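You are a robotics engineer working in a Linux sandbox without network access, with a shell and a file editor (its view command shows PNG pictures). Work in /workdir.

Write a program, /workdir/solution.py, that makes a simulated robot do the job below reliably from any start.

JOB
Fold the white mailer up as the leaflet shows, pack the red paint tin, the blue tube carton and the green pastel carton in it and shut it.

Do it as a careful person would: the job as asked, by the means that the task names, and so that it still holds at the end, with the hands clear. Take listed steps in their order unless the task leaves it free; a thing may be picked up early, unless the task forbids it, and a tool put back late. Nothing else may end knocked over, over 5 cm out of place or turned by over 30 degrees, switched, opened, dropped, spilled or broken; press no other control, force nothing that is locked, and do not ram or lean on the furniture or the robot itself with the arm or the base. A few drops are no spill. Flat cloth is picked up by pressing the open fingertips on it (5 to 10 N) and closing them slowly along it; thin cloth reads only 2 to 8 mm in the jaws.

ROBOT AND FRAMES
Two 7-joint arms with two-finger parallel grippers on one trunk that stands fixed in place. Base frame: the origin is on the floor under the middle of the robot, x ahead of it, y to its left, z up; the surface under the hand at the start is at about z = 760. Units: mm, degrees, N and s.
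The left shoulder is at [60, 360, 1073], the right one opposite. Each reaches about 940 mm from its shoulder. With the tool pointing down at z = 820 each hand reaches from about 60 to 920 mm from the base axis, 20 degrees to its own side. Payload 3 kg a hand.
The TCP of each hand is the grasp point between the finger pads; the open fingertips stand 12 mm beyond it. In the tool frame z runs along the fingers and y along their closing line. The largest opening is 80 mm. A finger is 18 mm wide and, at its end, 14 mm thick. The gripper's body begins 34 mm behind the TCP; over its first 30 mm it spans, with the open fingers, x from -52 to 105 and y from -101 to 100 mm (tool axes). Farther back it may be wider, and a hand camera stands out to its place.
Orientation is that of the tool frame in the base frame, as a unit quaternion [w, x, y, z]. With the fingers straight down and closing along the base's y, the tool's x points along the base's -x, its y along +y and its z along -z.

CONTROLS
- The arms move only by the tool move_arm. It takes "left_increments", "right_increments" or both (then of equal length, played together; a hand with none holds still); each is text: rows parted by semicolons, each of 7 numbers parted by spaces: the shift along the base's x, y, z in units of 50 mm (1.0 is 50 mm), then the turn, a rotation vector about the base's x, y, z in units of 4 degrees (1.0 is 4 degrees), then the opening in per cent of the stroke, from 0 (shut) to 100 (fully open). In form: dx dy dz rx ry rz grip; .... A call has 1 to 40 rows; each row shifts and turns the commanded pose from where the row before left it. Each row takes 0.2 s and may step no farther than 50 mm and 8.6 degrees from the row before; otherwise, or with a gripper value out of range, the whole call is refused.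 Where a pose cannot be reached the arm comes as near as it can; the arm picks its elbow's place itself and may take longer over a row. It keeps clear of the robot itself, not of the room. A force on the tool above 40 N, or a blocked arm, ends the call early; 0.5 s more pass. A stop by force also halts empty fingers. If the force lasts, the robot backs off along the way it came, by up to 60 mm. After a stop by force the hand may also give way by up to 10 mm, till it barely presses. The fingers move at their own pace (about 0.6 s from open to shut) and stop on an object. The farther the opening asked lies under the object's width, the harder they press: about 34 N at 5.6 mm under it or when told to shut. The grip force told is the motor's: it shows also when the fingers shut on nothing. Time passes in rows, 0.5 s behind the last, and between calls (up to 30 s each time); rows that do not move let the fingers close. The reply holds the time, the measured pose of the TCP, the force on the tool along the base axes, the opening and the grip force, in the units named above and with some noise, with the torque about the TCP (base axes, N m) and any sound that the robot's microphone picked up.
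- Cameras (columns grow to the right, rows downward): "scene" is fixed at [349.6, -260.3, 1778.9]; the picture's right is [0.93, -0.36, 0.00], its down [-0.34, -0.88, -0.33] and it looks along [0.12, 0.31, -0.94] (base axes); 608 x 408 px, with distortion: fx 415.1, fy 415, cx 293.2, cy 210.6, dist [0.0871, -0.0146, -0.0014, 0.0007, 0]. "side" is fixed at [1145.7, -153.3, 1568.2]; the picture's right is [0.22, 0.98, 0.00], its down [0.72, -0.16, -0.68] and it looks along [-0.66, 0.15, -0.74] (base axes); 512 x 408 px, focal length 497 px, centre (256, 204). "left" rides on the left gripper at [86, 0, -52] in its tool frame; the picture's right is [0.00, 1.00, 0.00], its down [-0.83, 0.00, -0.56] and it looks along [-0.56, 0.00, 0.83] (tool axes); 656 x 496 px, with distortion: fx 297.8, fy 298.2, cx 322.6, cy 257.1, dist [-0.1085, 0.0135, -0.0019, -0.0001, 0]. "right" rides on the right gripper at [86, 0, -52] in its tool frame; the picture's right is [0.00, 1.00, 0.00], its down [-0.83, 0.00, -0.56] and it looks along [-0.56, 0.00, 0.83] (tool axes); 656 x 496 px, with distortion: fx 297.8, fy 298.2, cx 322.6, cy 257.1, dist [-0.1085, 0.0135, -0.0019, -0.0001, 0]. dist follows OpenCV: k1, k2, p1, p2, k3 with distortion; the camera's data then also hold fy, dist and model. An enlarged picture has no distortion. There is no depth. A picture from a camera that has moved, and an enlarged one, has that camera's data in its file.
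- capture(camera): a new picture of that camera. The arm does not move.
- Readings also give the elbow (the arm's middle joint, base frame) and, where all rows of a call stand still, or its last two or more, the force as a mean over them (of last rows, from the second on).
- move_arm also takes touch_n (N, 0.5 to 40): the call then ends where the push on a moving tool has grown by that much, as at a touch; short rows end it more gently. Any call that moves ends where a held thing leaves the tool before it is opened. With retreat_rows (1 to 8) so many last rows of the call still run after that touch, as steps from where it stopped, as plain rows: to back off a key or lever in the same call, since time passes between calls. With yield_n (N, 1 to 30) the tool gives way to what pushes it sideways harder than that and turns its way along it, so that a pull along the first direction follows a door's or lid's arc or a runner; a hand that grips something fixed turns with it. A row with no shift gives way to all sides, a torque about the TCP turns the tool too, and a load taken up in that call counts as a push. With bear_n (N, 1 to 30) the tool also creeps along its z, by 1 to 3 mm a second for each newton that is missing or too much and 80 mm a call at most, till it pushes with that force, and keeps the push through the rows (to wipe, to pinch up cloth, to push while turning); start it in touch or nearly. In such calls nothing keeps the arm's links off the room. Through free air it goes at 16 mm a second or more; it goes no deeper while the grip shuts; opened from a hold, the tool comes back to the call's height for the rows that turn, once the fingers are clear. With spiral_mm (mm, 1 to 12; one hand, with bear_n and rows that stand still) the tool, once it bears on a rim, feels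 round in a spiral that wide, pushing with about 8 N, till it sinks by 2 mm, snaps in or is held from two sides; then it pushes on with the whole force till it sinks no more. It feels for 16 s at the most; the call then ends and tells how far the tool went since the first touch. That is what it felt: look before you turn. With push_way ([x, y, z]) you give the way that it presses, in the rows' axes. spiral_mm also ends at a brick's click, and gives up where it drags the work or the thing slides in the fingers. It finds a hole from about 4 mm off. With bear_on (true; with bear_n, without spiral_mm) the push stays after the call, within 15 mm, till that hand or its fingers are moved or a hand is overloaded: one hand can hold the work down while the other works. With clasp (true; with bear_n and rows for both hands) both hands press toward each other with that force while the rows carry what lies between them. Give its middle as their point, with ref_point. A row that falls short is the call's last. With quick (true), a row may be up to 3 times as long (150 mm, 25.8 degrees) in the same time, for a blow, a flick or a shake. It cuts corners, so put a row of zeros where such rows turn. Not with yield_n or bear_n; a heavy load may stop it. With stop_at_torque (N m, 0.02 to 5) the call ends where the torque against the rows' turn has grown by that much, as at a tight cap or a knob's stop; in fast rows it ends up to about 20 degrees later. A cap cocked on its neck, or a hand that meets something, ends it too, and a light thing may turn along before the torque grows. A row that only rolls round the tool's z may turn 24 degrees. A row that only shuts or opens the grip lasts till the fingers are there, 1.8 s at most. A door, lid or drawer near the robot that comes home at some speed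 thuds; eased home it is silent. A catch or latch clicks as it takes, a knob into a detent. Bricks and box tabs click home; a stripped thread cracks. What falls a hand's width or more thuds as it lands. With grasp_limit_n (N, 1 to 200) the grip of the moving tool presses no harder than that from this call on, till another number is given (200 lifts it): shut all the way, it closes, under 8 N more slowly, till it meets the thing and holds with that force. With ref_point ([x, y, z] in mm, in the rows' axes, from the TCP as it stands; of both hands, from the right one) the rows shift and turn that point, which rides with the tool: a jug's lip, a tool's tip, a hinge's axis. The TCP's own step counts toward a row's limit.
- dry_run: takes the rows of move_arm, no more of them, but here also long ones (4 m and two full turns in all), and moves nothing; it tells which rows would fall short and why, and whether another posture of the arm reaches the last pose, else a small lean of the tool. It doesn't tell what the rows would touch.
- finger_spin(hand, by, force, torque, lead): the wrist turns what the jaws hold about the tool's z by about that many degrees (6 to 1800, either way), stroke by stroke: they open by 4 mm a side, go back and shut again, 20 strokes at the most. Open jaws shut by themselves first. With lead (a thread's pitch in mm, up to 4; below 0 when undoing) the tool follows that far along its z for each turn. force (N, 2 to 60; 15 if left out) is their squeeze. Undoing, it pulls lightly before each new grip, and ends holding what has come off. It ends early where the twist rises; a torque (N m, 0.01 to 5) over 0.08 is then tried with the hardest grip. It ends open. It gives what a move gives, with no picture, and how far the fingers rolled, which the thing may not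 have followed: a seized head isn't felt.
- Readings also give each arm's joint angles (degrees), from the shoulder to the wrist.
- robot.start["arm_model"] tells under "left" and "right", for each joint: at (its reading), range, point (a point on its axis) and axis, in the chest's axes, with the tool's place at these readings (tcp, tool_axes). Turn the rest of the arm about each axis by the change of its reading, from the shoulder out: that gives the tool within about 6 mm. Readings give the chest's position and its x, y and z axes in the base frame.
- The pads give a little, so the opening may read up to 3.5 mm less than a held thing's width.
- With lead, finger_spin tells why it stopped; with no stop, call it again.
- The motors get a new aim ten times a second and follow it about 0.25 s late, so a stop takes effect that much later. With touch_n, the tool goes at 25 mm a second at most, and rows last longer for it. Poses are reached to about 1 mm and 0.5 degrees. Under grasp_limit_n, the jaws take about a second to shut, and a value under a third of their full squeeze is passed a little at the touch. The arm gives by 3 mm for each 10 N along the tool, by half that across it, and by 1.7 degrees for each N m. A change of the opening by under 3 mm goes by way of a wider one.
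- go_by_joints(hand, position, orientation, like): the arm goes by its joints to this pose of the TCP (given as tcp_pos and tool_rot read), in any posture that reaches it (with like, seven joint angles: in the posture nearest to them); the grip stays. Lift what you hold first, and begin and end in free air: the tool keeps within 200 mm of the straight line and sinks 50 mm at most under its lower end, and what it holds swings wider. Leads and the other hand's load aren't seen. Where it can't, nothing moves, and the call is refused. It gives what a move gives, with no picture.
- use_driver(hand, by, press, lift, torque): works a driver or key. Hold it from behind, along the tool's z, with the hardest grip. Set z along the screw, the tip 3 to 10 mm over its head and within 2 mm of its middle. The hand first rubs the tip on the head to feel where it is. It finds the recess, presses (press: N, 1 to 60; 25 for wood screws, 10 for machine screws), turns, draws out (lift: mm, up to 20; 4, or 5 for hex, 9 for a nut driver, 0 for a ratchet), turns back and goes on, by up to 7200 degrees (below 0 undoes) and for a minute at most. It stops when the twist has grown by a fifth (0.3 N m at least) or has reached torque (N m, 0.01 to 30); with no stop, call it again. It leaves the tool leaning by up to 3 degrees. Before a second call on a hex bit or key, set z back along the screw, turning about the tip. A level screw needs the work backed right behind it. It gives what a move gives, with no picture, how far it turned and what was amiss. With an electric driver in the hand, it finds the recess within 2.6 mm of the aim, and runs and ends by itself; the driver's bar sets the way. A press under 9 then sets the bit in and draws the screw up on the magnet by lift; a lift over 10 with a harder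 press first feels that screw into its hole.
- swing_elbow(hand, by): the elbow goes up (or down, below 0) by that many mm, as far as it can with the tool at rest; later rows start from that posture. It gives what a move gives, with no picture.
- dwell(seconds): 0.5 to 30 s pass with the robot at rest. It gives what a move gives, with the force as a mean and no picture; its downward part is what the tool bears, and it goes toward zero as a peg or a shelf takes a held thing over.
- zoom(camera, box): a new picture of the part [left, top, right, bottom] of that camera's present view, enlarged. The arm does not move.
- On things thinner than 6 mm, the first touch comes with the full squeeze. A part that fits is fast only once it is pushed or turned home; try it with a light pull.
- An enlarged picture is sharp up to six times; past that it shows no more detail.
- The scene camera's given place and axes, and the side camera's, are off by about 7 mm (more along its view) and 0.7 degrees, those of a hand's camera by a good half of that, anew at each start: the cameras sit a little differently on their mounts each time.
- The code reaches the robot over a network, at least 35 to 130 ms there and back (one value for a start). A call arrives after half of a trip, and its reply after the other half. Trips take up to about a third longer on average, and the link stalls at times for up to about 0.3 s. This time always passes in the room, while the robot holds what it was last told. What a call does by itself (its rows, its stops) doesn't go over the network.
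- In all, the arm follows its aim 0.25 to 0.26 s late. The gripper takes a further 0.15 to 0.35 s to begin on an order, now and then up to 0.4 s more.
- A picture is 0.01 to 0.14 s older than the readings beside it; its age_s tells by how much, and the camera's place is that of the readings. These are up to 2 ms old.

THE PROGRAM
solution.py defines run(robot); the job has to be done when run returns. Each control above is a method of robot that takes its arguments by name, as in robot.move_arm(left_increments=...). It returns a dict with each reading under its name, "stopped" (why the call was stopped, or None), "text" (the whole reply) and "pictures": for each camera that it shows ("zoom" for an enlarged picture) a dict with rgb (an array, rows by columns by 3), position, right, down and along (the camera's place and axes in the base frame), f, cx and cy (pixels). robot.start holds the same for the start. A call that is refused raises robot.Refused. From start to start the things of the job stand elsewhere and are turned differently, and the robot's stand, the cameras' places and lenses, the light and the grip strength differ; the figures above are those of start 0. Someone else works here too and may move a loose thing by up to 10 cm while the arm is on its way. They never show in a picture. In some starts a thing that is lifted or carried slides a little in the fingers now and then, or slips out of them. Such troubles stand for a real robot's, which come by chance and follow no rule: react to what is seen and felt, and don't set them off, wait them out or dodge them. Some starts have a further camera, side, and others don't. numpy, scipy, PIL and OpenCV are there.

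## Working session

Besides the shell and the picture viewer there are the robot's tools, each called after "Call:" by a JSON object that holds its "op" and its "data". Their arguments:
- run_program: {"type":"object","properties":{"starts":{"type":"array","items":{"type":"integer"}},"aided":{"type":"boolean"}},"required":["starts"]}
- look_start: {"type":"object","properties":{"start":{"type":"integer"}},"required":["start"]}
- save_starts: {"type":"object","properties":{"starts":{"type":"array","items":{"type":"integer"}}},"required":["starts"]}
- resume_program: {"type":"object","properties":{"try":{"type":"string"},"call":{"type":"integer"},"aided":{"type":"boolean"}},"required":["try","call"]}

Start 0 reads:
t: 0.0
left_tcp_pos: [537.0, 256.0, 1081.4]
left_tool_rot: [0.0, 0.0, 1.0, 0.0]
left_wrist_force: [0.6, -0.3, 0.3]
left_torque: [-0.02, -0.03, 0.03]
left_gripper_width: 80.1
left_finger_force: 0.1
left_joint angles: [6.2, -10.6, 5.8, 129.0, 1.2, 61.6, 11.3]
left_elbow: [82.0, 349.7, 1399.3]
right_tcp_pos: [551.2, -193.0, 1063.6]
right_tool_rot: [0.0, 0.0, 1.0, 0.0]
right_wrist_force: [0.0, -0.9, 0.5]
right_torque: [-0.01, 0.02, 0.0]
right_gripper_width: 80.0
right_finger_force: 0.1
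right_joint angles: [13.7, -4.4, 5.0, 124.9, 0.4, 59.5, 18.5]
right_elbow: [113.6, -340.4, 1395.0]
chest position: [0.0, -0.0, 1073.0]
chest axes: [[1.0, -0.0002, 0.0], [0.0002, 1.0, 0.0], [0.0, 0.0, 1.0]]
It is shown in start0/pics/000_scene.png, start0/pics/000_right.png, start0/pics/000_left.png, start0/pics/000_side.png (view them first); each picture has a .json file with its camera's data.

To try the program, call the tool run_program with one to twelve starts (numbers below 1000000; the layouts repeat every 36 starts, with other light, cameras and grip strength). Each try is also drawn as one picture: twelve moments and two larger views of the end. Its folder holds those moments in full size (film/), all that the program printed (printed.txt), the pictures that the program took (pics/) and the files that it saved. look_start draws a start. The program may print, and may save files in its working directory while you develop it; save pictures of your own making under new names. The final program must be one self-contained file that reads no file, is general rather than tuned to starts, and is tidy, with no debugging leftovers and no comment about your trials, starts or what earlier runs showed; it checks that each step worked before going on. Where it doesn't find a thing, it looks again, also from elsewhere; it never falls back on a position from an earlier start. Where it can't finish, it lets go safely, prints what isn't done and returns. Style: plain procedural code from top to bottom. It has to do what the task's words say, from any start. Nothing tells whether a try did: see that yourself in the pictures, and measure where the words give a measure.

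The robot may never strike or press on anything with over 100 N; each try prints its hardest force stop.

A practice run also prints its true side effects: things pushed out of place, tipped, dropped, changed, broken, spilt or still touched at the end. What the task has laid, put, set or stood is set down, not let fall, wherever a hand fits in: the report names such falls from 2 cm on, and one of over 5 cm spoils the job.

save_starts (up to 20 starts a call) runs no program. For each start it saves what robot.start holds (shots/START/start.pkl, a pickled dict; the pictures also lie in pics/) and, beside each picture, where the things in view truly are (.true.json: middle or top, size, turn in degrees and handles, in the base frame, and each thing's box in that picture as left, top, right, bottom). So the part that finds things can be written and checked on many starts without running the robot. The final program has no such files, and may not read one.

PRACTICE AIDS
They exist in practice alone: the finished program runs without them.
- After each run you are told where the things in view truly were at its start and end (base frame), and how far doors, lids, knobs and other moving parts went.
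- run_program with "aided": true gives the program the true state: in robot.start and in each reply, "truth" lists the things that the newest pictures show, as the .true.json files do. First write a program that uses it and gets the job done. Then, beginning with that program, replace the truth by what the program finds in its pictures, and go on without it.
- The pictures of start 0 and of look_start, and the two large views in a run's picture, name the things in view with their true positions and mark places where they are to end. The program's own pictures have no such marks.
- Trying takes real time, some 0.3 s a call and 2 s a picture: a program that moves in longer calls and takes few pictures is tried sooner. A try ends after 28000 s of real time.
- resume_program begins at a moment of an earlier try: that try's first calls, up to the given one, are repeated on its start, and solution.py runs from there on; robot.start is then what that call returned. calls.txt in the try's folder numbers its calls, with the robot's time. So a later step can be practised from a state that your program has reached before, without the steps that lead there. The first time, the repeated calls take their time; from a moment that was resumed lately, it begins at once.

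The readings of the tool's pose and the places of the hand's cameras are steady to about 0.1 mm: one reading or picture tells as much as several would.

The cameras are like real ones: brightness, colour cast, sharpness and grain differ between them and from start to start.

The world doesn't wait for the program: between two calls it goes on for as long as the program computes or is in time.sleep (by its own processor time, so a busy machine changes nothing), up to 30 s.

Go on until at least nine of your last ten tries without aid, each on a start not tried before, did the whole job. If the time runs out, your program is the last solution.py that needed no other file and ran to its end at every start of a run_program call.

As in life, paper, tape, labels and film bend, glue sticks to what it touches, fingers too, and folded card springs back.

```bash
cd /workdir; ls -laR . | head -50; cat start0/pics/*.json; nproc; free -g
```

```text
.:
total 16
drwxr-xr-x  4 agent agent 4096 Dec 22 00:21 .
drwxr-xr-x 22 root  root  4096 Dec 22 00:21 ..
drwxr-xr-x  2 agent agent 4096 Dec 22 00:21 pics
drwxr-xr-x  3 agent agent 4096 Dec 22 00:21 start0

./pics:
total 8
drwxr-xr-x 2 agent agent 4096 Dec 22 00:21 .
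drwxr-xr-x 4 agent agent 4096 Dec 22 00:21 ..

./start0:
total 12
drwxr-xr-x 3 agent agent 4096 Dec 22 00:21 .
drwxr-xr-x 4 agent agent 4096 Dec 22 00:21 ..
drwxr-xr-x 2 agent agent 4096 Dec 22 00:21 pics

./start0/pics:
total 1696
drwxr-xr-x 2 agent agent   4096 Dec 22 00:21 .
drwxr-xr-x 3 agent agent   4096 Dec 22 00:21 ..
-rw-r--r-- 1 agent agent    270 Jan  1  1970 000_left.json
-rw-r--r-- 1 agent agent 468767 Jan  1  1970 000_left.png
-rw-r--r-- 1 agent agent    274 Jan  1  1970 000_right.json
-rw-r--r-- 1 agent agent 482303 Jan  1  1970 000_right.png
-rw-r--r-- 1 agent agent    274 Jan  1  1970 000_scene.json
-rw-r--r-- 1 agent agent 387097 Jan  1  1970 000_scene.png
-rw-r--r-- 1 agent agent    197 Jan  1  1970 000_side.json
-rw-r--r-- 1 agent agent 366936 Jan  1  1970 000_side.png
{"position": [450.9, 254.7, 1133.4], "right": [-0.0004, 1.0, 0.0006], "down": [0.8276, 0.0, 0.5613], "along": [0.5613, 0.0007, -0.8276], "f": 297.8, "cx": 322.6, "cy": 257.1, "fy": 298.2, "dist": [-0.1085, 0.0135, -0.0019, -0.0001, 0], "model": "radial", "age_s": 0.047}{"position": [462.8, -194.0, 1115.2], "right": [-0.0003, 1.0, 0.0007], "down": [0.8274, -0.0002, 0.5617], "along": [0.5617, 0.0008, -0.8274], "f": 297.8, "cx": 322.6, "cy": 257.1, "fy": 298.2, "dist": [-0.1085, 0.0135, -0.0019, -0.0001, 0], "model": "radial", "age_s": 0.03}{"position": [349.6, -260.3, 1778.9], "right": [0.9333, -0.359, 0.0], "down": [-0.3387, -0.8805, -0.3316], "along": [0.119, 0.3095, -0.9434], "f": 415.1, "cx": 293.2, "cy": 210.6, "fy": 415.0, "dist": [0.0871, -0.0146, -0.0014, 0.0007, 0], "model": "radial", "age_s": 0.041}{"position": [1145.7, -153.3, 1568.2], "right": [0.2184, 0.9759, 0.0], "down": [0.7181, -0.1607, -0.6771], "along": [-0.6607, 0.1479, -0.7359], "f": 497.3, "cx": 256.0, "cy": 204.0, "age_s":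 0.025}2
               total        used        free      shared  buff/cache   available
Mem:               3           0           3           0           0           3
Swap:              0           0           0
```

View /workdir/start0/pics/000_scene.png

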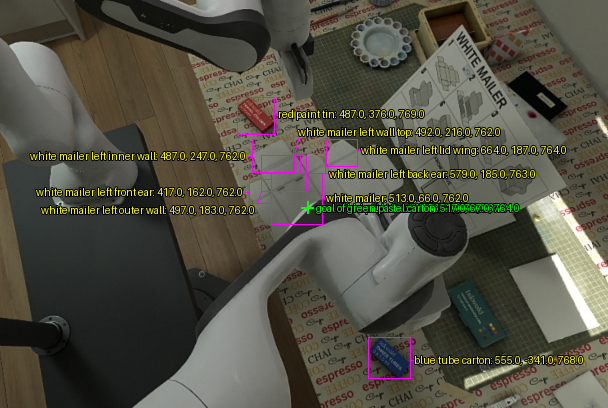

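View /workdir/start0/pics/000_right.png

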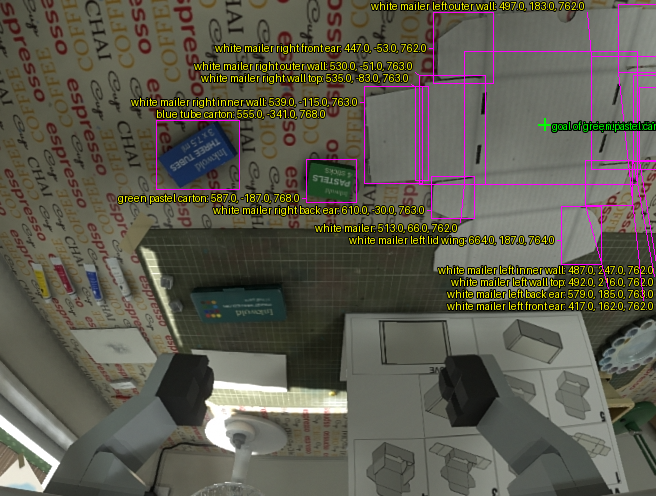

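View /workdir/start0/pics/000_left.png

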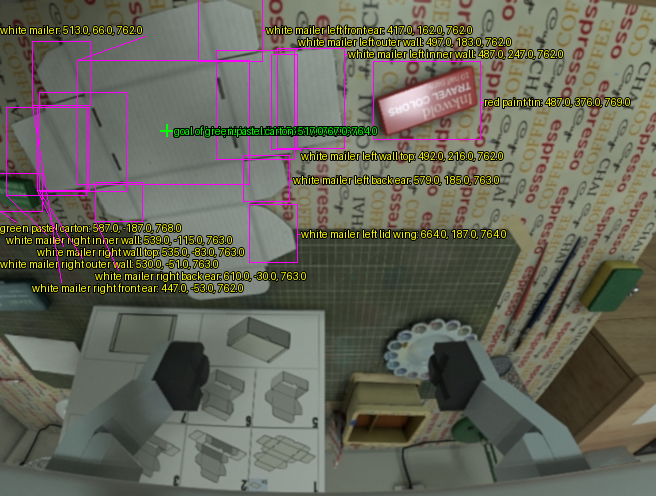

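View /workdir/start0/pics/000_side.png

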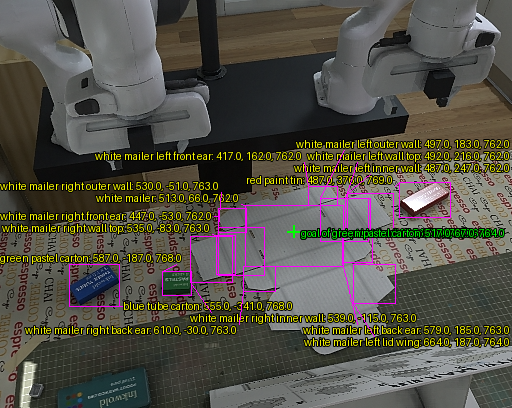

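Call:
{"op": "save_starts", "data": {"starts": [0,1,2,3,4,5,6,7,8,9,10,11,12,13,14,15,16,17]}}

```text
shots/0: start.pkl, pics/000_scene.true.json, pics/000_right.true.json, pics/000_left.true.json, pics/000_side.true.json
shots/1: start.pkl, pics/000_scene.true.json, pics/000_right.true.json, pics/000_left.true.json, pics/000_side.true.json
shots/2: start.pkl, pics/000_scene.true.json, pics/000_right.true.json, pics/000_left.true.json, pics/000_side.true.json
shots/3: start.pkl, pics/000_scene.true.json, pics/000_right.true.json, pics/000_left.true.json, pics/000_side.true.json
shots/4: start.pkl, pics/000_scene.true.json, pics/000_right.true.json, pics/000_left.true.json, pics/000_side.true.json
shots/5: start.pkl, pics/000_scene.true.json, pics/000_right.true.json, pics/000_left.true.json, pics/000_side.true.json
shots/6: start.pkl, pics/000_scene.true.json, pics/000_right.true.json, pics/000_left.true.json, pics/000_side.true.json
shots/7: start.pkl, pics/000_scene.true.json, pics/000_right.true.json, pics/000_left.true.json, pics/000_side.true.json
shots/8: start.pkl, pics/000_scene.true.json, pics/000_right.true.json, pics/000_left.true.json, pics/000_side.true.json
shots/9: start.pkl, pics/000_scene.true.json, pics/000_right.true.json, pics/000_left.true.json, pics/000_side.true.json
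shots/10: start.pkl, pics/000_scene.true.json, pics/000_right.true.json, pics/000_left.true.json, pics/000_side.true.json
shots/11: start.pkl, pics/000_scene.true.json, pics/000_right.true.json, pics/000_left.true.json, pics/000_side.true.json
shots/12: start.pkl, pics/000_scene.true.json, pics/000_right.true.json, pics/000_left.true.json, pics/000_side.true.json
shots/13: start.pkl, pics/000_scene.true.json, pics/000_right.true.json, pics/000_left.true.json, pics/000_side.true.json
shots/14: start.pkl, pics/000_scene.true.json, pics/000_right.true.json, pics/000_left.true.json, pics/000_side.true.json
shots/15: start.pkl, pics/000_scene.true.json, pics/000_right.true.json, pics/000_left.true.json, pics/000_side.true.json
shots/16: start.pkl, pics/000_scene.true.json, pics/000_right.true.json, pics/000_left.true.json, pics/000_side.true.json
shots/17: start.pkl, pics/000_scene.true.json, pics/000_right.true.json, pics/000_left.true.json, pics/000_side.true.json
```

Call:
{"op": "save_starts", "data": {"starts": [18,19,20,21,22,23,24,25,26,27,28,29,30,31,32,33,34,35]}}

```text
shots/18: start.pkl, pics/000_scene.true.json, pics/000_right.true.json, pics/000_left.true.json, pics/000_side.true.json
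shots/19: start.pkl, pics/000_scene.true.json, pics/000_right.true.json, pics/000_left.true.json, pics/000_side.true.json
shots/20: start.pkl, pics/000_scene.true.json, pics/000_right.true.json, pics/000_left.true.json, pics/000_side.true.json
shots/21: start.pkl, pics/000_scene.true.json, pics/000_right.true.json, pics/000_left.true.json, pics/000_side.true.json
shots/22: start.pkl, pics/000_scene.true.json, pics/000_right.true.json, pics/000_left.true.json, pics/000_side.true.json
shots/23: start.pkl, pics/000_scene.true.json, pics/000_right.true.json, pics/000_left.true.json, pics/000_side.true.json
shots/24: start.pkl, pics/000_scene.true.json, pics/000_right.true.json, pics/000_left.true.json, pics/000_side.true.json
shots/25: start.pkl, pics/000_scene.true.json, pics/000_right.true.json, pics/000_left.true.json, pics/000_side.true.json
shots/26: start.pkl, pics/000_scene.true.json, pics/000_right.true.json, pics/000_left.true.json, pics/000_side.true.json
shots/27: start.pkl, pics/000_scene.true.json, pics/000_right.true.json, pics/000_left.true.json, pics/000_side.true.json
shots/28: start.pkl, pics/000_scene.true.json, pics/000_right.true.json, pics/000_left.true.json, pics/000_side.true.json
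shots/29: start.pkl, pics/000_scene.true.json, pics/000_right.true.json, pics/000_left.true.json, pics/000_side.true.json
shots/30: start.pkl, pics/000_scene.true.json, pics/000_right.true.json, pics/000_left.true.json, pics/000_side.true.json
shots/31: start.pkl, pics/000_scene.true.json, pics/000_right.true.json, pics/000_left.true.json, pics/000_side.true.json
shots/32: start.pkl, pics/000_scene.true.json, pics/000_right.true.json, pics/000_left.true.json, pics/000_side.true.json
shots/33: start.pkl, pics/000_scene.true.json, pics/000_right.true.json, pics/000_left.true.json, pics/000_side.true.json
shots/34: start.pkl, pics/000_scene.true.json, pics/000_right.true.json, pics/000_left.true.json, pics/000_side.true.json
shots/35: start.pkl, pics/000_scene.true.json, pics/000_right.true.json, pics/000_left.true.json, pics/000_side.true.json
```

```bash
cd /workdir; ls shots/0 shots/0/pics; cat shots/0/pics/000_side.true.json; echo; python3 -c "
import pickle
s=pickle.load(open('shots/0/start.pkl','rb'))
for k,v in s.items():
    if k!='pictures': print(k, ':', v)
    else:
        for c,p in v.items(): print(c,{a:(b if a!='rgb' else b.shape) for a,b in p.items()})
"; python3 -V; pip list 2>/dev/null
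```

```text
shots/0:
pics
start.pkl

shots/0/pics:
000_left.json
000_left.png
000_left.true.json
000_right.json
000_right.png
000_right.true.json
000_scene.json
000_scene.png
000_scene.true.json
000_side.json
000_side.png
000_side.true.json
{"time_s": 0.0, "things": [{"name": "white mailer", "centre": [513.0, 66.0, 762.0], "size": [176.0, 108.0, 3.0], "yaw": -82.0, "tilt": 0, "foot_top_z": [760.0, 764.0], "box": [245, 205, 343, 266]}, {"name": "red paint tin", "centre": [487.0, 376.0, 769.0], "size": [110.0, 44.0, 18.0], "yaw": -70.0, "tilt": 0, "foot_top_z": [760.0, 778.0], "box": [399, 182, 450, 217]}, {"name": "white mailer inside", "top": [517.0, 67.0, 764.0], "size": [132.0, 81.0], "yaw": -82.0}, {"name": "blue tube carton", "centre": [555.0, -341.0, 768.0], "size": [82.0, 42.0, 17.0], "yaw": -64.0, "tilt": 0, "foot_top_z": [760.0, 777.0], "box": [69, 264, 119, 306]}, {"name": "green pastel carton", "centre": [587.0, -187.0, 768.0], "size": [52.0, 40.0, 17.0], "yaw": -100.0, "tilt": 0, "foot_top_z": [760.0, 777.0], "box": [162, 271, 191, 295]}, {"name": "white mailer right inner wall", "centre": [539.0, -115.0, 763.0], "handles": [[542.0, -136.0, 763.0]], "moves": "turns", "axis": [-0.99, -0.14, -0.01], "pivot": [535.0, -86.0, 763.0], "now": -0.0, "shut_open": [90.0, 0.0], "box": [190, 236, 232, 282]}, {"name": "white mailer right wall top", "centre": [535.0, -83.0, 763.0], "moves": "turns", "axis": [-0.99, -0.14, -0.01], "pivot": [534.0, -80.0, 763.0], "now": -0.0, "shut_open": [90.0, 0.0], "box": [216, 235, 235, 274]}, {"name": "white mailer left inner wall", "centre": [487.0, 247.0, 762.0], "handles": [[484.0, 269.0, 762.0]], "moves": "turns", "axis": [0.99, 0.14, 0.01], "pivot": [492.0, 219.0, 762.0], "now": -0.0, "shut_open": [90.0, 0.0], "box": [347, 193, 393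, 231]}, {"name": "white mailer left wall top", "centre": [492.0, 216.0, 762.0], "moves": "turns", "axis": [0.99, 0.14, 0.01], "pivot": [493.0, 212.0, 762.0], "now": -0.0, "shut_open": [90.0, 0.0], "box": [345, 198, 370, 232]}, {"name": "white mailer left back ear", "centre": [579.0, 185.0, 763.0], "handles": [[573.0, 203.0, 763.0]], "moves": "turns", "axis": [0.99, 0.14, 0.01], "pivot": [585.0, 162.0, 763.0], "now": 0.0, "shut_open": [90.0, 0.0], "box": [342, 236, 372, 262]}, {"name": "white mailer left outer wall", "centre": [497.0, 183.0, 762.0], "moves": "turns", "axis": [0.99, 0.14, 0.01], "pivot": [501.0, 154.0, 762.0], "now": -0.0, "shut_open": [90.0, 0.0], "box": [320, 198, 368, 241]}, {"name": "white mailer right outer wall", "centre": [530.0, -51.0, 763.0], "moves": "turns", "axis": [-0.99, -0.14, -0.01], "pivot": [526.0, -21.0, 762.0], "now": -0.0, "shut_open": [90.0, 0.0], "box": [218, 227, 264, 275]}, {"name": "white mailer right back ear", "centre": [610.0, -30.0, 763.0], "handles": [[609.0, -48.0, 763.0]], "moves": "turns", "axis": [-0.99, -0.14, -0.01], "pivot": [609.0, -6.0, 763.0], "now": -0.0, "shut_open": [90.0, 0.0], "box": [243, 266, 275, 291]}, {"name": "white mailer right front ear", "centre": [447.0, -53.0, 762.0], "handles": [[454.0, -70.0, 762.0]], "moves": "turns", "axis": [-0.99, -0.14, -0.01], "pivot": [442.0, -30.0, 762.0], "now": -0.0, "shut_open": [90.0, 0.0], "box": [218, 208, 246, 232]}, {"name": "white mailer left lid wing", "centre": [664.0, 187.0, 764.0], "handles": [[672.0, 209.0, 764.0]], "moves": "turns", "axis": [0.99, 0.14, 0.01], "pivot": [665.0, 165.0, 764.0], "now": 0.0, "shut_open": [90.0, 0.0], "box": [353, 264, 395, 303]}, {"name": "white mailer left front ear", "centre": [417.0, 162.0, 762.0], "handles": [[418.0, 181.0, 762.0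]], "moves": "turns", "axis": [0.99, 0.14, 0.01], "pivot": [418.0, 138.0, 762.0], "now": 0.0, "shut_open": [90.0, 0.0], "box": [308, 186, 337, 205]}]}
stopped : None
text : t: 0.0
left_tcp_pos: [537.0, 256.0, 1081.4]
left_tool_rot: [0.0, 0.0, 1.0, 0.0]
left_wrist_force: [0.6, -0.3, 0.3]
left_torque: [-0.02, -0.03, 0.03]
left_gripper_width: 80.1
left_finger_force: 0.1
left_joint angles: [6.2, -10.6, 5.8, 129.0, 1.2, 61.6, 11.3]
left_elbow: [82.0, 349.7, 1399.3]
right_tcp_pos: [551.2, -193.0, 1063.6]
right_tool_rot: [0.0, 0.0, 1.0, 0.0]
right_wrist_force: [0.0, -0.9, 0.5]
right_torque: [-0.01, 0.02, 0.0]
right_gripper_width: 80.0
right_finger_force: 0.1
right_joint angles: [13.7, -4.4, 5.0, 124.9, 0.4, 59.5, 18.5]
right_elbow: [113.6, -340.4, 1395.0]
chest position: [0.0, -0.0, 1073.0]
chest axes: [[1.0, -0.0002, 0.0], [0.0002, 1.0, 0.0], [0.0, 0.0, 1.0]]
t : 0.0
left_tcp_pos : [537.0, 256.0, 1081.4]
left_tool_rot : [0.0, 0.0, 1.0, 0.0]
left_wrist_force : [0.6, -0.3, 0.3]
left_torque : [-0.02, -0.03, 0.03]
left_gripper_width : 80.1
left_finger_force : 0.1
left_joint angles : [6.2, -10.6, 5.8, 129.0, 1.2, 61.6, 11.3]
left_elbow : [82.0, 349.7, 1399.3]
right_tcp_pos : [551.2, -193.0, 1063.6]
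right_tool_rot : [0.0, 0.0, 1.0, 0.0]
right_wrist_force : [0.0, -0.9, 0.5]
right_torque : [-0.01, 0.02, 0.0]
right_gripper_width : 80.0
right_finger_force : 0.1
right_joint angles : [13.7, -4.4, 5.0, 124.9, 0.4, 59.5, 18.5]
right_elbow : [113.6, -340.4, 1395.0]
chest position : [0.0, -0.0, 1073.0]
chest axes : [[1.0, -0.0002, 0.0], [0.0002, 1.0, 0.0], [0.0, 0.0, 1.0]]
scene {'position': array([ 349.6, -260.3, 1778.9]), 'right': array([ 0.9333, -0.359 ,  0.    ]), 'down': array([-0.3387, -0.8805, -0.3316]), 'along': array([ 0.119 ,  0.3095, -0.9434]), 'f': 415.1, 'cx': 293.2, 'cy': 210.6, 'fy': 415.0, 'dist': array([ 0.0871, -0.0146, -0.0014,  0.0007,  0.    ]), 'model': 'radial', 'age_s': 0.041, 'rgb': (408, 608, 3)}
right {'position': array([ 462.8, -194. , 1115.2]), 'right': array([-3.e-04,  1.e+00,  7.e-04]), 'down': array([ 8.274e-01, -2.000e-04,  5.617e-01]), 'along': array([ 5.617e-01,  8.000e-04, -8.274e-01]), 'f': 297.8, 'cx': 322.6, 'cy': 257.1, 'fy': 298.2, 'dist': array([-1.085e-01,  1.350e-02, -1.900e-03, -1.000e-04,  0.000e+00]), 'model': 'radial', 'age_s': 0.03, 'rgb': (496, 656, 3)}
left {'position': array([ 450.9,  254.7, 1133.4]), 'right': array([-4.e-04,  1.e+00,  6.e-04]), 'down': array([0.8276, 0.    , 0.5613]), 'along': array([ 5.613e-01,  7.000e-04, -8.276e-01]), 'f': 297.8, 'cx': 322.6, 'cy': 257.1, 'fy': 298.2, 'dist': array([-1.085e-01,  1.350e-02, -1.900e-03, -1.000e-04,  0.000e+00]), 'model': 'radial', 'age_s': 0.047, 'rgb': (496, 656, 3)}
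side {'position': array([1145.7, -153.3, 1568.2]), 'right': array([0.2184, 0.9759, 0.    ]), 'down': array([ 0.7181, -0.1607, -0.6771]), 'along': array([-0.6607,  0.1479, -0.7359]), 'f': 497.3, 'cx': 256.0, 'cy': 204.0, 'age_s': 0.025, 'rgb': (408, 512, 3)}
arm_model : {'left': {'at': [6.23, -10.6, 5.79, 129.0, 1.21, 61.56, 11.34], 'range': [[-164.0, 164.0], [-99.0, 99.0], [-164.0, 164.0], [6.0, 174.0], [-164.0, 164.0], [-33.0, 179.0], [-209.0, 119.0]], 'point': [[60.0, 360.0, 0.0], [60.0, 360.0, 0.0], [2.2, 366.3, 310.6], [81.5, 349.3, 325.7], [450.7, 273.4, 215.3], [450.7, 273.4, 215.3], [537.0, 256.1, 108.3]], 'axis': [[0.0, 0.0, -1.0], [0.1086, 0.9941, 0.0], [0.1828, -0.02, -0.9829], [0.2065, 0.9783, 0.0185], [-0.8621, 0.173, 0.4763], [0.1967, 0.9805, -0.0001], [0.0001, 0.0, 1.0]], 'slides': [False, False, False, False, False, False, False], 'tcp': [537.0, 256.1, 8.3], 'tool_axes': [[-1.0, 0.0001, 0.0001], [0.0001, 1.0, 0.0], [-0.0001, 0.0, -1.0]]}, 'right': {'at': [13.66, -4.42, 5.04, 124.9, 0.45, 59.49, 18.47], 'range': [[-164.0, 164.0], [-99.0, 99.0], [-164.0, 164.0], [6.0, 174.0], [-164.0, 164.0], [-33.0, 179.0], [-209.0, 119.0]], 'point': [[60.0, -360.0, 0.0], [60.0, -360.0, 0.0], [36.4, -365.7, 315.1], [114.3, -339.4, 321.4], [467.6, -220.8, 197.6], [467.6, -220.8, 197.6], [551.1, -192.9, 90.6]], 'axis': [[0.0, 0.0, 1.0], [-0.2361, 0.9717, 0.0], [-0.0748, -0.0182, 0.997], [-0.3203, 0.9473, -0.0068], [0.8173, 0.2727, -0.5076], [-0.3165, 0.9486, 0.0], [0.0001, 0.0, -1.0]], 'slides': [False, False, False, False, False, False, False], 'tcp': [551.1, -192.9, -9.4], 'tool_axes': [[-1.0, 0.0002, -0.0001], [0.0002, 1.0, 0.0], [0.0001, 0.0, -1.0]]}}
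Python 3.13.15
```

```bash
cd /workdir; cat > tl.py <<'E'
import json,glob,pickle
for s in range(36):
    th={}
    for f in glob.glob(f'shots/{s}/pics/*.true.json'):
        for t in json.load(open(f))['things']: th[t['name']]=t
    st=pickle.load(open(f'shots/{s}/start.pkl','rb'))
    o=f'{s:2d} '
    for n in ['white mailer','red paint tin','blue tube carton','green pastel carton']:
        t=th.get(n)
        o+= f"{n[:3]} {[int(x) for x in t['centre']]} {[int(x) for x in t['size']]} {t['yaw']:.0f} | " if t else n[:3]+' none | '
    print(o, list(st['pictures'])[3:], len(th))
E
python3 tl.py; python3 -c "import cv2,scipy,numpy;print(cv2.__version__,scipy.__version__,numpy.__version__)"; python3 -c "import mujoco" ; python3 -c "import matplotlib"
```

```text
 0 whi [513, 66, 762] [176, 108, 3] -82 | red [487, 376, 769] [110, 44, 18] -70 | blu [555, -341, 768] [82, 42, 17] -64 | gre [587, -187, 768] [52, 40, 17] -100 |  ['side'] 16
 1 whi [452, 85, 762] [176, 108, 3] -53 | red [479, 394, 769] [110, 44, 18] 157 | blu [404, -209, 768] [82, 42, 17] -29 | gre [550, -384, 768] [52, 40, 17] 176 |  ['side'] 16
 2 whi [528, -17, 763] [176, 108, 3] -121 | red [572, 269, 769] [110, 44, 18] 0 | blu [578, -457, 768] [82, 42, 17] -168 | gre [555, -338, 768] [52, 40, 17] 148 |  ['side'] 16
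 3 whi [639, 137, 763] [176, 108, 3] 167 | red [583, 538, 769] [110, 44, 18] 55 | blu [557, -331, 768] [82, 42, 17] 46 | gre [642, -192, 768] [52, 40, 17] 151 |  ['side'] 16
 4 whi [563, 79, 762] [176, 108, 3] -106 | red [505, 469, 769] [110, 44, 18] -141 | blu [467, -309, 768] [82, 42, 17] 108 | gre [588, -251, 768] [52, 40, 17] 73 |  ['side'] 16
 5 whi [634, -23, 763] [176, 108, 3] -56 | red [554, 426, 769] [110, 44, 18] 42 | blu [559, -257, 768] [82, 42, 17] 50 | gre [559, -392, 768] [52, 40, 17] 17 |  ['side'] 16
 6 whi [576, -128, 762] [176, 108, 3] -113 | red [617, 225, 769] [110, 44, 18] 160 | blu [648, -376, 768] [82, 42, 17] 116 | gre [635, -499, 768] [52, 40, 17] 14 |  ['side'] 16
 7 whi [607, -37, 762] [176, 108, 3] -64 | red [697, 279, 769] [110, 44, 18] -41 | blu [518, -388, 768] [82, 42, 17] -180 | gre [519, -197, 768] [52, 40, 17] 124 |  ['side'] 16
 8 whi [648, -182, 763] [176, 108, 3] -30 | red [651, 191, 769] [110, 44, 18] -37 | blu [531, -389, 768] [82, 42, 17] -176 | gre [672, -416, 768] [52, 40, 17] 103 |  ['side'] 16
 9 whi [538, 44, 762] [176, 108, 3] -95 | red [552, 452, 769] [110, 44, 18] -18 | blu [450, -335, 768] [82, 42, 17] -105 | gre [586, -369, 768] [52, 40, 17] -138 |  ['side'] 16
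10 whi [526, 62, 762] [176, 108, 3] -95 | red [585, 387, 769] [110, 44, 18] 145 | blu [496, -300, 768] [82, 42, 17] -87 | gre [593, -251, 768] [52, 40, 17] 107 |  ['side'] 16
11 whi [564, -32, 763] [176, 108, 3] -100 | red [497, 306, 769] [110, 44, 18] -39 | blu [565, -315, 768] [82, 42, 17] 154 | gre [619, -230, 768] [52, 40, 17] -17 |  ['side'] 16
12 whi [509, 77, 762] [176, 108, 3] 153 | red [544, 270, 769] [110, 44, 18] 122 | blu [437, -239, 768] [82, 42, 17] 166 | gre [635, -289, 770] [52, 40, 17] -163 |  ['side'] 16
13 whi [730, -18, 763] [176, 108, 3] 100 | red [555, 280, 769] [110, 44, 18] -167 | blu [652, -274, 768] [82, 42, 17] 170 | gre [707, -358, 768] [52, 40, 17] -3 |  ['side'] 16
14 whi [507, -26, 762] [176, 108, 3] -88 | red [473, 322, 769] [110, 44, 18] 17 | blu [634, -224, 770] [82, 42, 17] 128 | gre [533, -346, 768] [52, 40, 17] 22 |  ['side'] 16
15 whi [627, -79, 763] [176, 108, 3] 64 | red [543, 326, 769] [110, 44, 18] -161 | blu [674, -318, 770] [82, 42, 17] -27 | gre [512, -365, 768] [52, 40, 17] 165 |  ['side'] 16
16 whi [546, 57, 763] [176, 108, 3] -31 | red [416, 517, 769] [110, 44, 18] -173 | blu [552, -134, 768] [82, 42, 17] -24 | gre [426, -140, 768] [52, 40, 17] 103 |  ['side'] 16
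17 whi [586, 66, 762] [176, 108, 3] -69 | red [675, 445, 769] [110, 44, 18] -125 | blu [582, -346, 768] [82, 42, 17] 173 | gre [623, -214, 768] [52, 40, 17] -133 |  ['side'] 16
18 whi [596, -25, 763] [176, 108, 3] -41 | red [504, 390, 769] [110, 44, 18] 167 | blu [527, -216, 768] [82, 42, 17] 25 | gre [650, -241, 768] [52, 40, 17] 162 |  ['side'] 16
19 whi [593, 100, 762] [176, 108, 3] -58 | red [622, 535, 769] [110, 44, 18] -32 | blu [623, -167, 768] [82, 42, 17] 85 | gre [550, -206, 768] [52, 40, 17] 152 |  ['side'] 16
20 whi [563, 165, 763] [176, 108, 3] -43 | red [510, 418, 769] [110, 44, 18] -147 | blu [455, -312, 768] [82, 42, 17] 124 | gre [549, -266, 768] [52, 40, 17] -46 |  ['side'] 16
21 whi [630, 137, 762] [176, 108, 3] -82 | red [561, 492, 769] [110, 44, 18] 27 | blu [582, -132, 768] [82, 42, 17] -21 | gre [696, -219, 768] [52, 40, 17] 56 |  ['side'] 16
22 whi [541, 84, 762] [176, 108, 3] -102 | red [608, 398, 769] [110, 44, 18] -53 | blu [503, -311, 768] [82, 42, 17] -47 | gre [633, -176, 768] [52, 40, 17] 174 |  ['side'] 16
23 whi [611, 88, 762] [176, 108, 3] -71 | red [678, 423, 769] [110, 44, 18] -80 | blu [623, -274, 768] [82, 42, 17] 114 | gre [545, -121, 768] [52, 40, 17] -53 |  ['side'] 16
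24 whi [577, -24, 762] [176, 108, 3] -82 | red [482, 250, 769] [110, 44, 18] 87 | blu [464, -334, 768] [82, 42, 17] 76 | gre [643, -328, 768] [52, 40, 17] 87 |  ['side'] 16
25 whi [485, 31, 762] [176, 108, 3] -126 | red [464, 255, 769] [110, 44, 18] 115 | blu [452, -254, 768] [82, 42, 17] -120 | gre [541, -373, 768] [52, 40, 17] 7 |  ['side'] 16
26 whi [609, 6, 763] [176, 108, 3] -151 | red [578, 418, 769] [110, 44, 18] -71 | blu [500, -422, 768] [82, 42, 17] -129 | gre [619, -305, 768] [52, 40, 17] 40 |  ['side'] 16
27 whi [585, 0, 762] [176, 108, 3] -82 | red [506, 374, 769] [110, 44, 18] -153 | blu [621, -275, 768] [82, 42, 17] 155 | gre [509, -214, 768] [52, 40, 17] 173 |  ['side'] 16
28 whi [595, 13, 763] [176, 108, 3] 47 | red [583, 303, 769] [110, 44, 18] -57 | blu [517, -254, 768] [82, 42, 17] 87 | gre [620, -414, 768] [52, 40, 17] 124 |  ['side'] 16
29 whi [495, -130, 762] [176, 108, 3] -73 | red [499, 245, 769] [110, 44, 18] 74 | blu [417, -440, 768] [82, 42, 17] -48 | gre [594, -438, 768] [52, 40, 17] -108 |  ['side'] 16
30 whi [601, 30, 762] [176, 108, 3] -75 | red [627, 329, 769] [110, 44, 18] 164 | blu [720, -174, 770] [82, 42, 17] 52 | gre [556, -348, 768] [52, 40, 17] -126 |  ['side'] 16
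31 whi [715, 22, 763] [176, 108, 3] 130 | red [621, 285, 769] [110, 44, 18] -74 | blu [610, -366, 768] [82, 42, 17] -157 | gre [577, -242, 768] [52, 40, 17] -80 |  ['side'] 16
32 whi [592, 98, 762] [176, 108, 3] -57 | red [594, 409, 769] [110, 44, 18] 113 | blu [577, -151, 768] [82, 42, 17] -111 | gre [687, -281, 768] [52, 40, 17] 101 |  ['side'] 16
33 whi [448, -141, 762] [176, 108, 3] -79 | red [387, 203, 769] [110, 44, 18] 2 | blu [454, -410, 768] [82, 42, 17] -153 | gre [359, -464, 768] [52, 40, 17] -89 |  ['side'] 16
34 whi [609, -60, 762] [176, 108, 3] -65 | red [640, 210, 769] [110, 44, 18] 37 | blu [624, -403, 768] [82, 42, 17] -139 | gre [640, -499, 768] [52, 40, 17] -38 |  ['side'] 16
35 whi [500, -18, 762] [176, 108, 3] -144 | red [479, 255, 769] [110, 44, 18] -143 | blu [429, -276, 768] [82, 42, 17] -86 | gre [559, -330, 768] [52, 40, 17] -68 |  ['side'] 16
4.12.0 1.16.1 2.3.5Traceback (most recent call last):
  File "<string>", line 1, in <module>
    import matplotlib
ModuleNotFoundError: No module named 'matplotlib'
```

```bash
cd /workdir; python3 -c "import mujoco; print(mujoco.__version__)"; cat > mont.py <<'E'
import pickle,numpy as np,cv2,sys
cam=sys.argv[1]; ids=list(map(int,sys.argv[3:]))
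ims=[]
for s in ids:
    st=pickle.load(open(f'shots/{s}/start.pkl','rb'))
    im=st['pictures'][cam]['rgb'][:,:,::-1].copy()
    im=cv2.resize(im,(512,int(512*im.shape[0]/im.shape[1])))
    t=np.zeros((410,512,3),np.uint8); t[:im.shape[0]]=im[:410]
    cv2.putText(t,str(s),(5,25),0,0.9,(0,255,255),2); ims.append(t)
while len(ims)%4: ims.append(ims[0]*0)
cv2.imwrite(sys.argv[2],np.vstack([np.hstack(ims[i:i+4]) for i in range(0,len(ims),4)]))
E
mkdir -p v; python3 mont.py side v/m1.png 0 1 2 3 4 5 6 7 8 9 10 11; python3 mont.py scene v/m2.png 12 13 14 15 16 18 20 26 28 31 33 35
```

```text
3.10.0
```

View /workdir/v/m1.png

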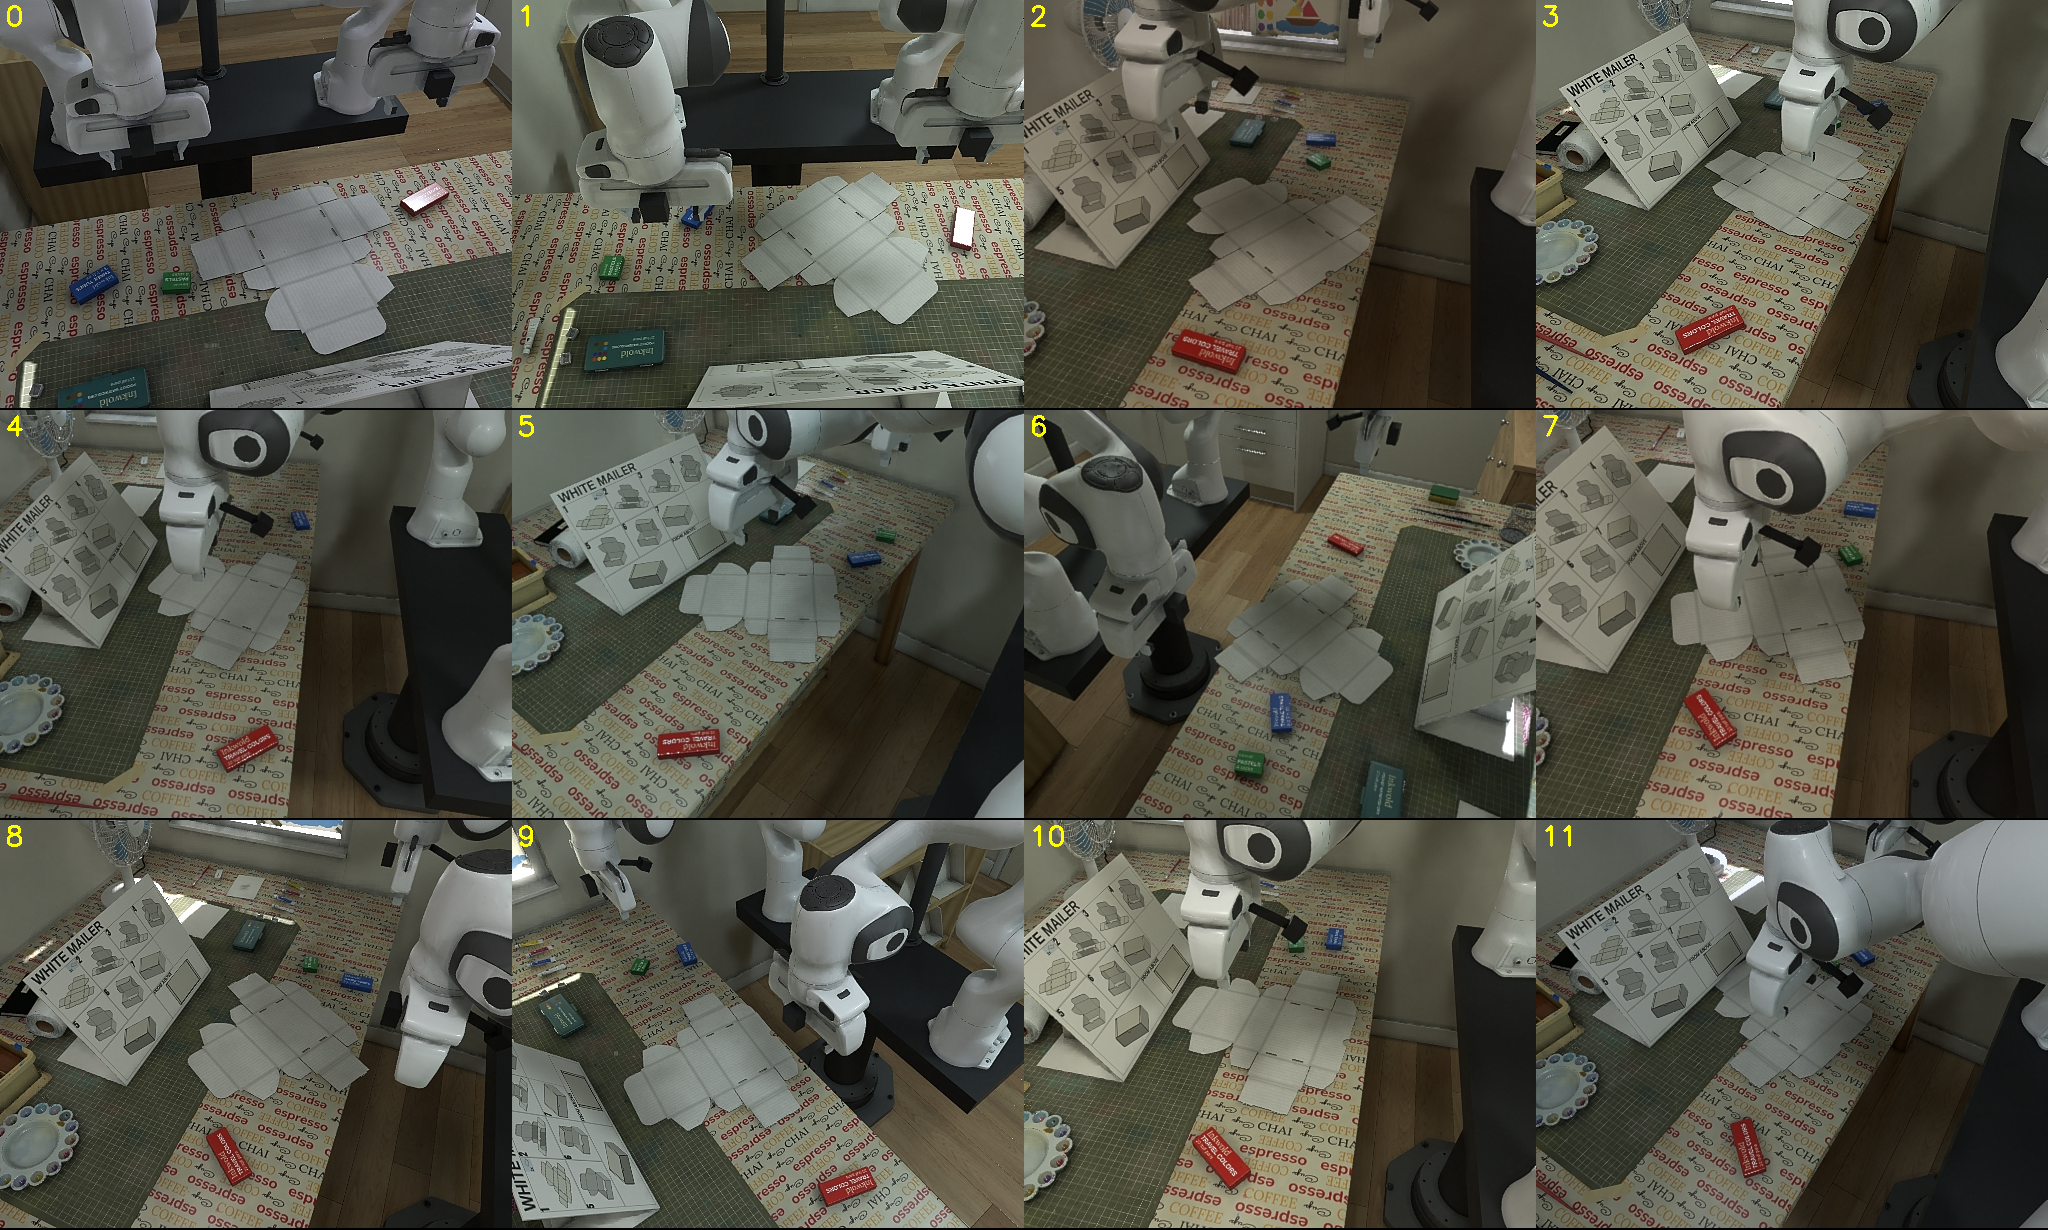

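View /workdir/v/m2.png

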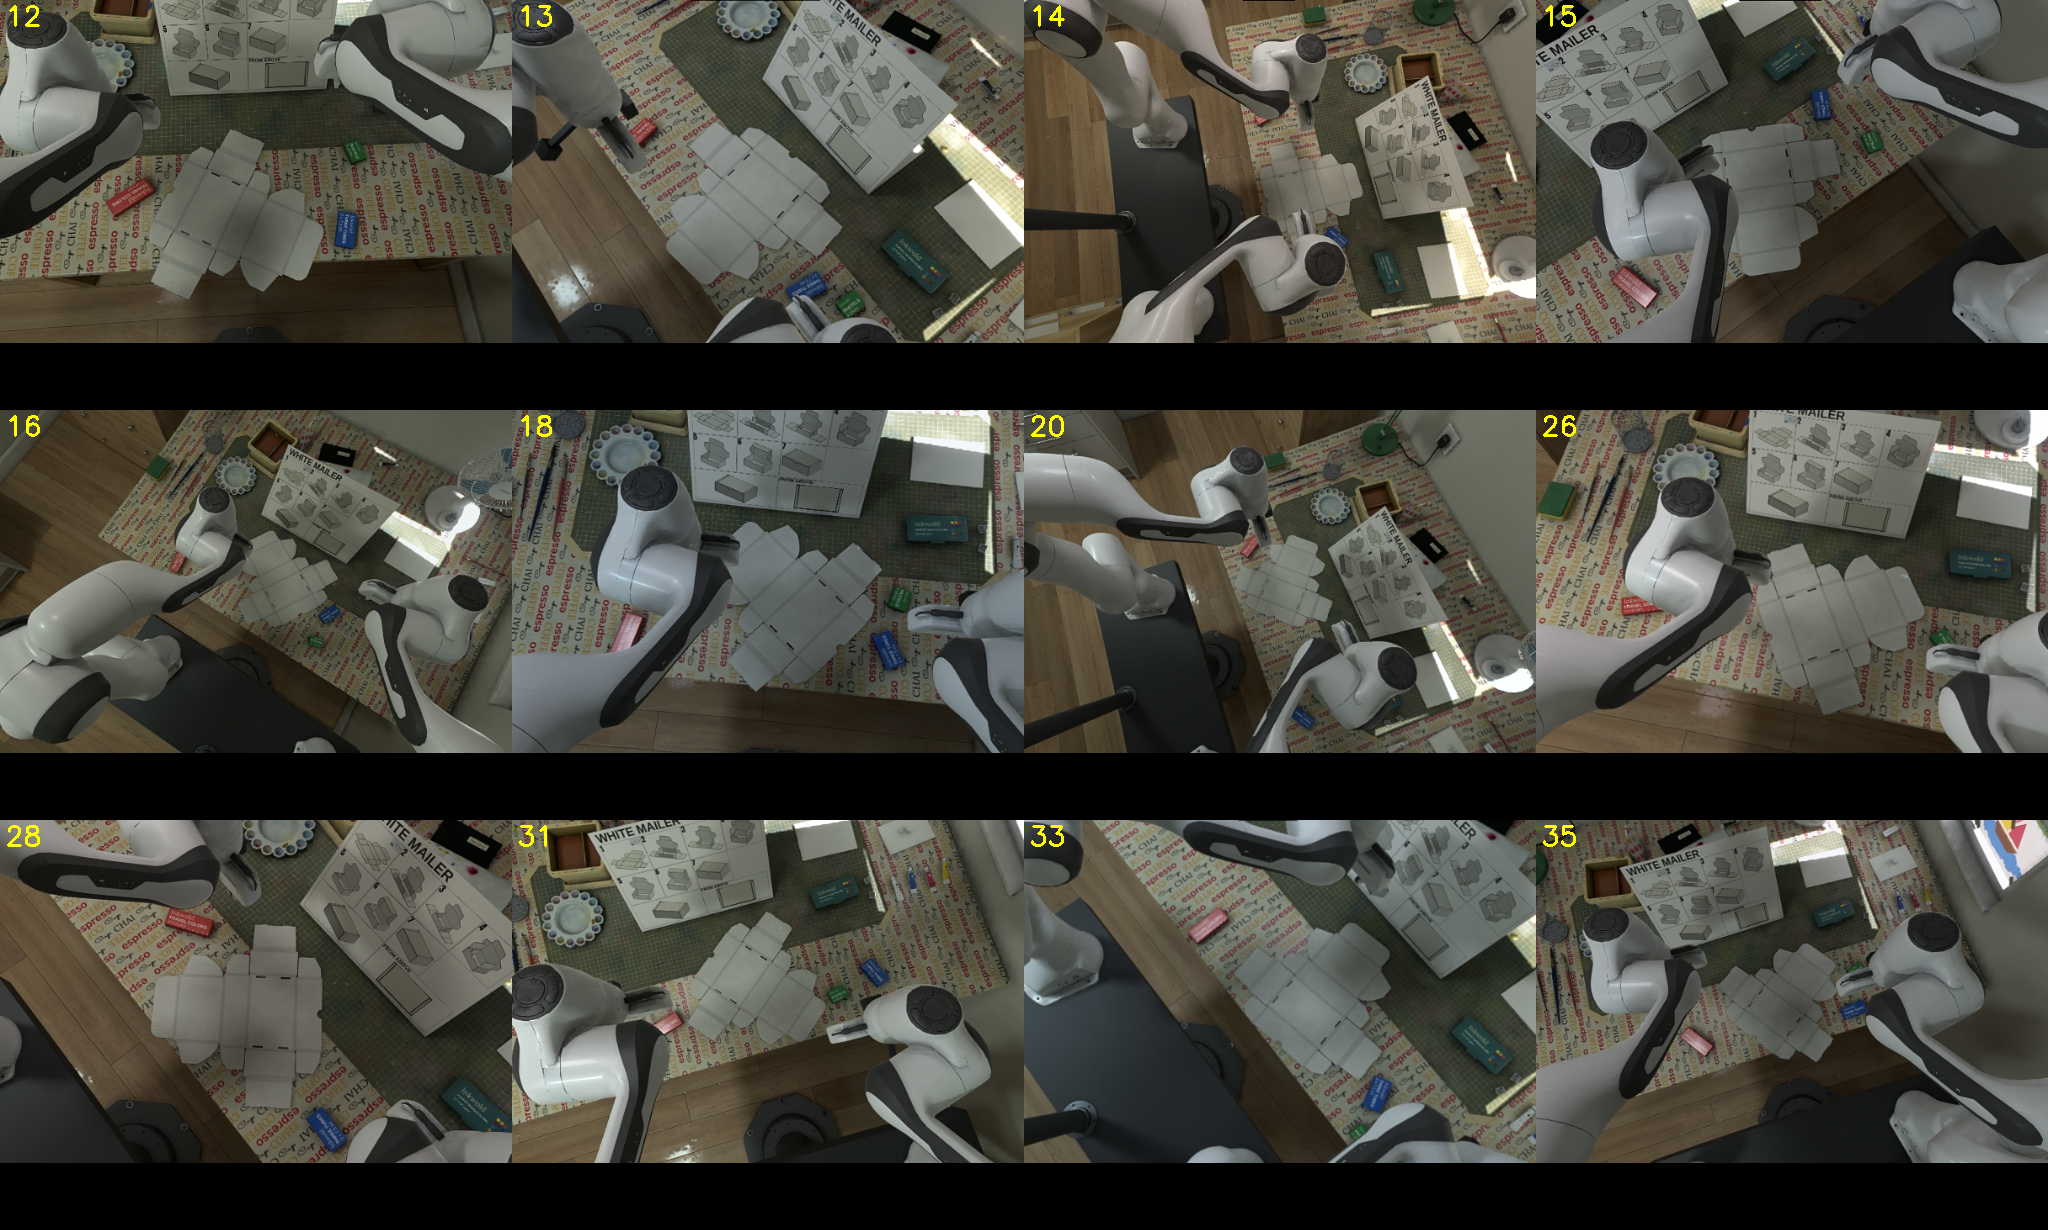

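```bash
cd /workdir; cat > solution.py <<'E'
import numpy as np, json
def run(robot):
    print(json.dumps(robot.start.get('truth'),indent=0).replace('\n',' '))
    r=robot.zoom(camera='side',box=[20,20,220,220])
    print(r['text']); print({k:v for k,v in r['pictures']['zoom'].items() if k!='rgb'}, r['pictures']['zoom']['rgb'].shape)
    # left hand: look to the leaflet
    r=robot.move_arm(left_increments=';'.join(['0.1 -0.3 0.1 0 -0.6 0 100']*10),right_increments=';'.join(['0 -0.3 0 0 0 0 100']*10))
    print(r['text']); print(r['pictures'].keys())
    r=robot.capture(camera='left')
    r=robot.capture(camera='scene')
    r=robot.capture(camera='side')
E

```

```text
(no output)
```

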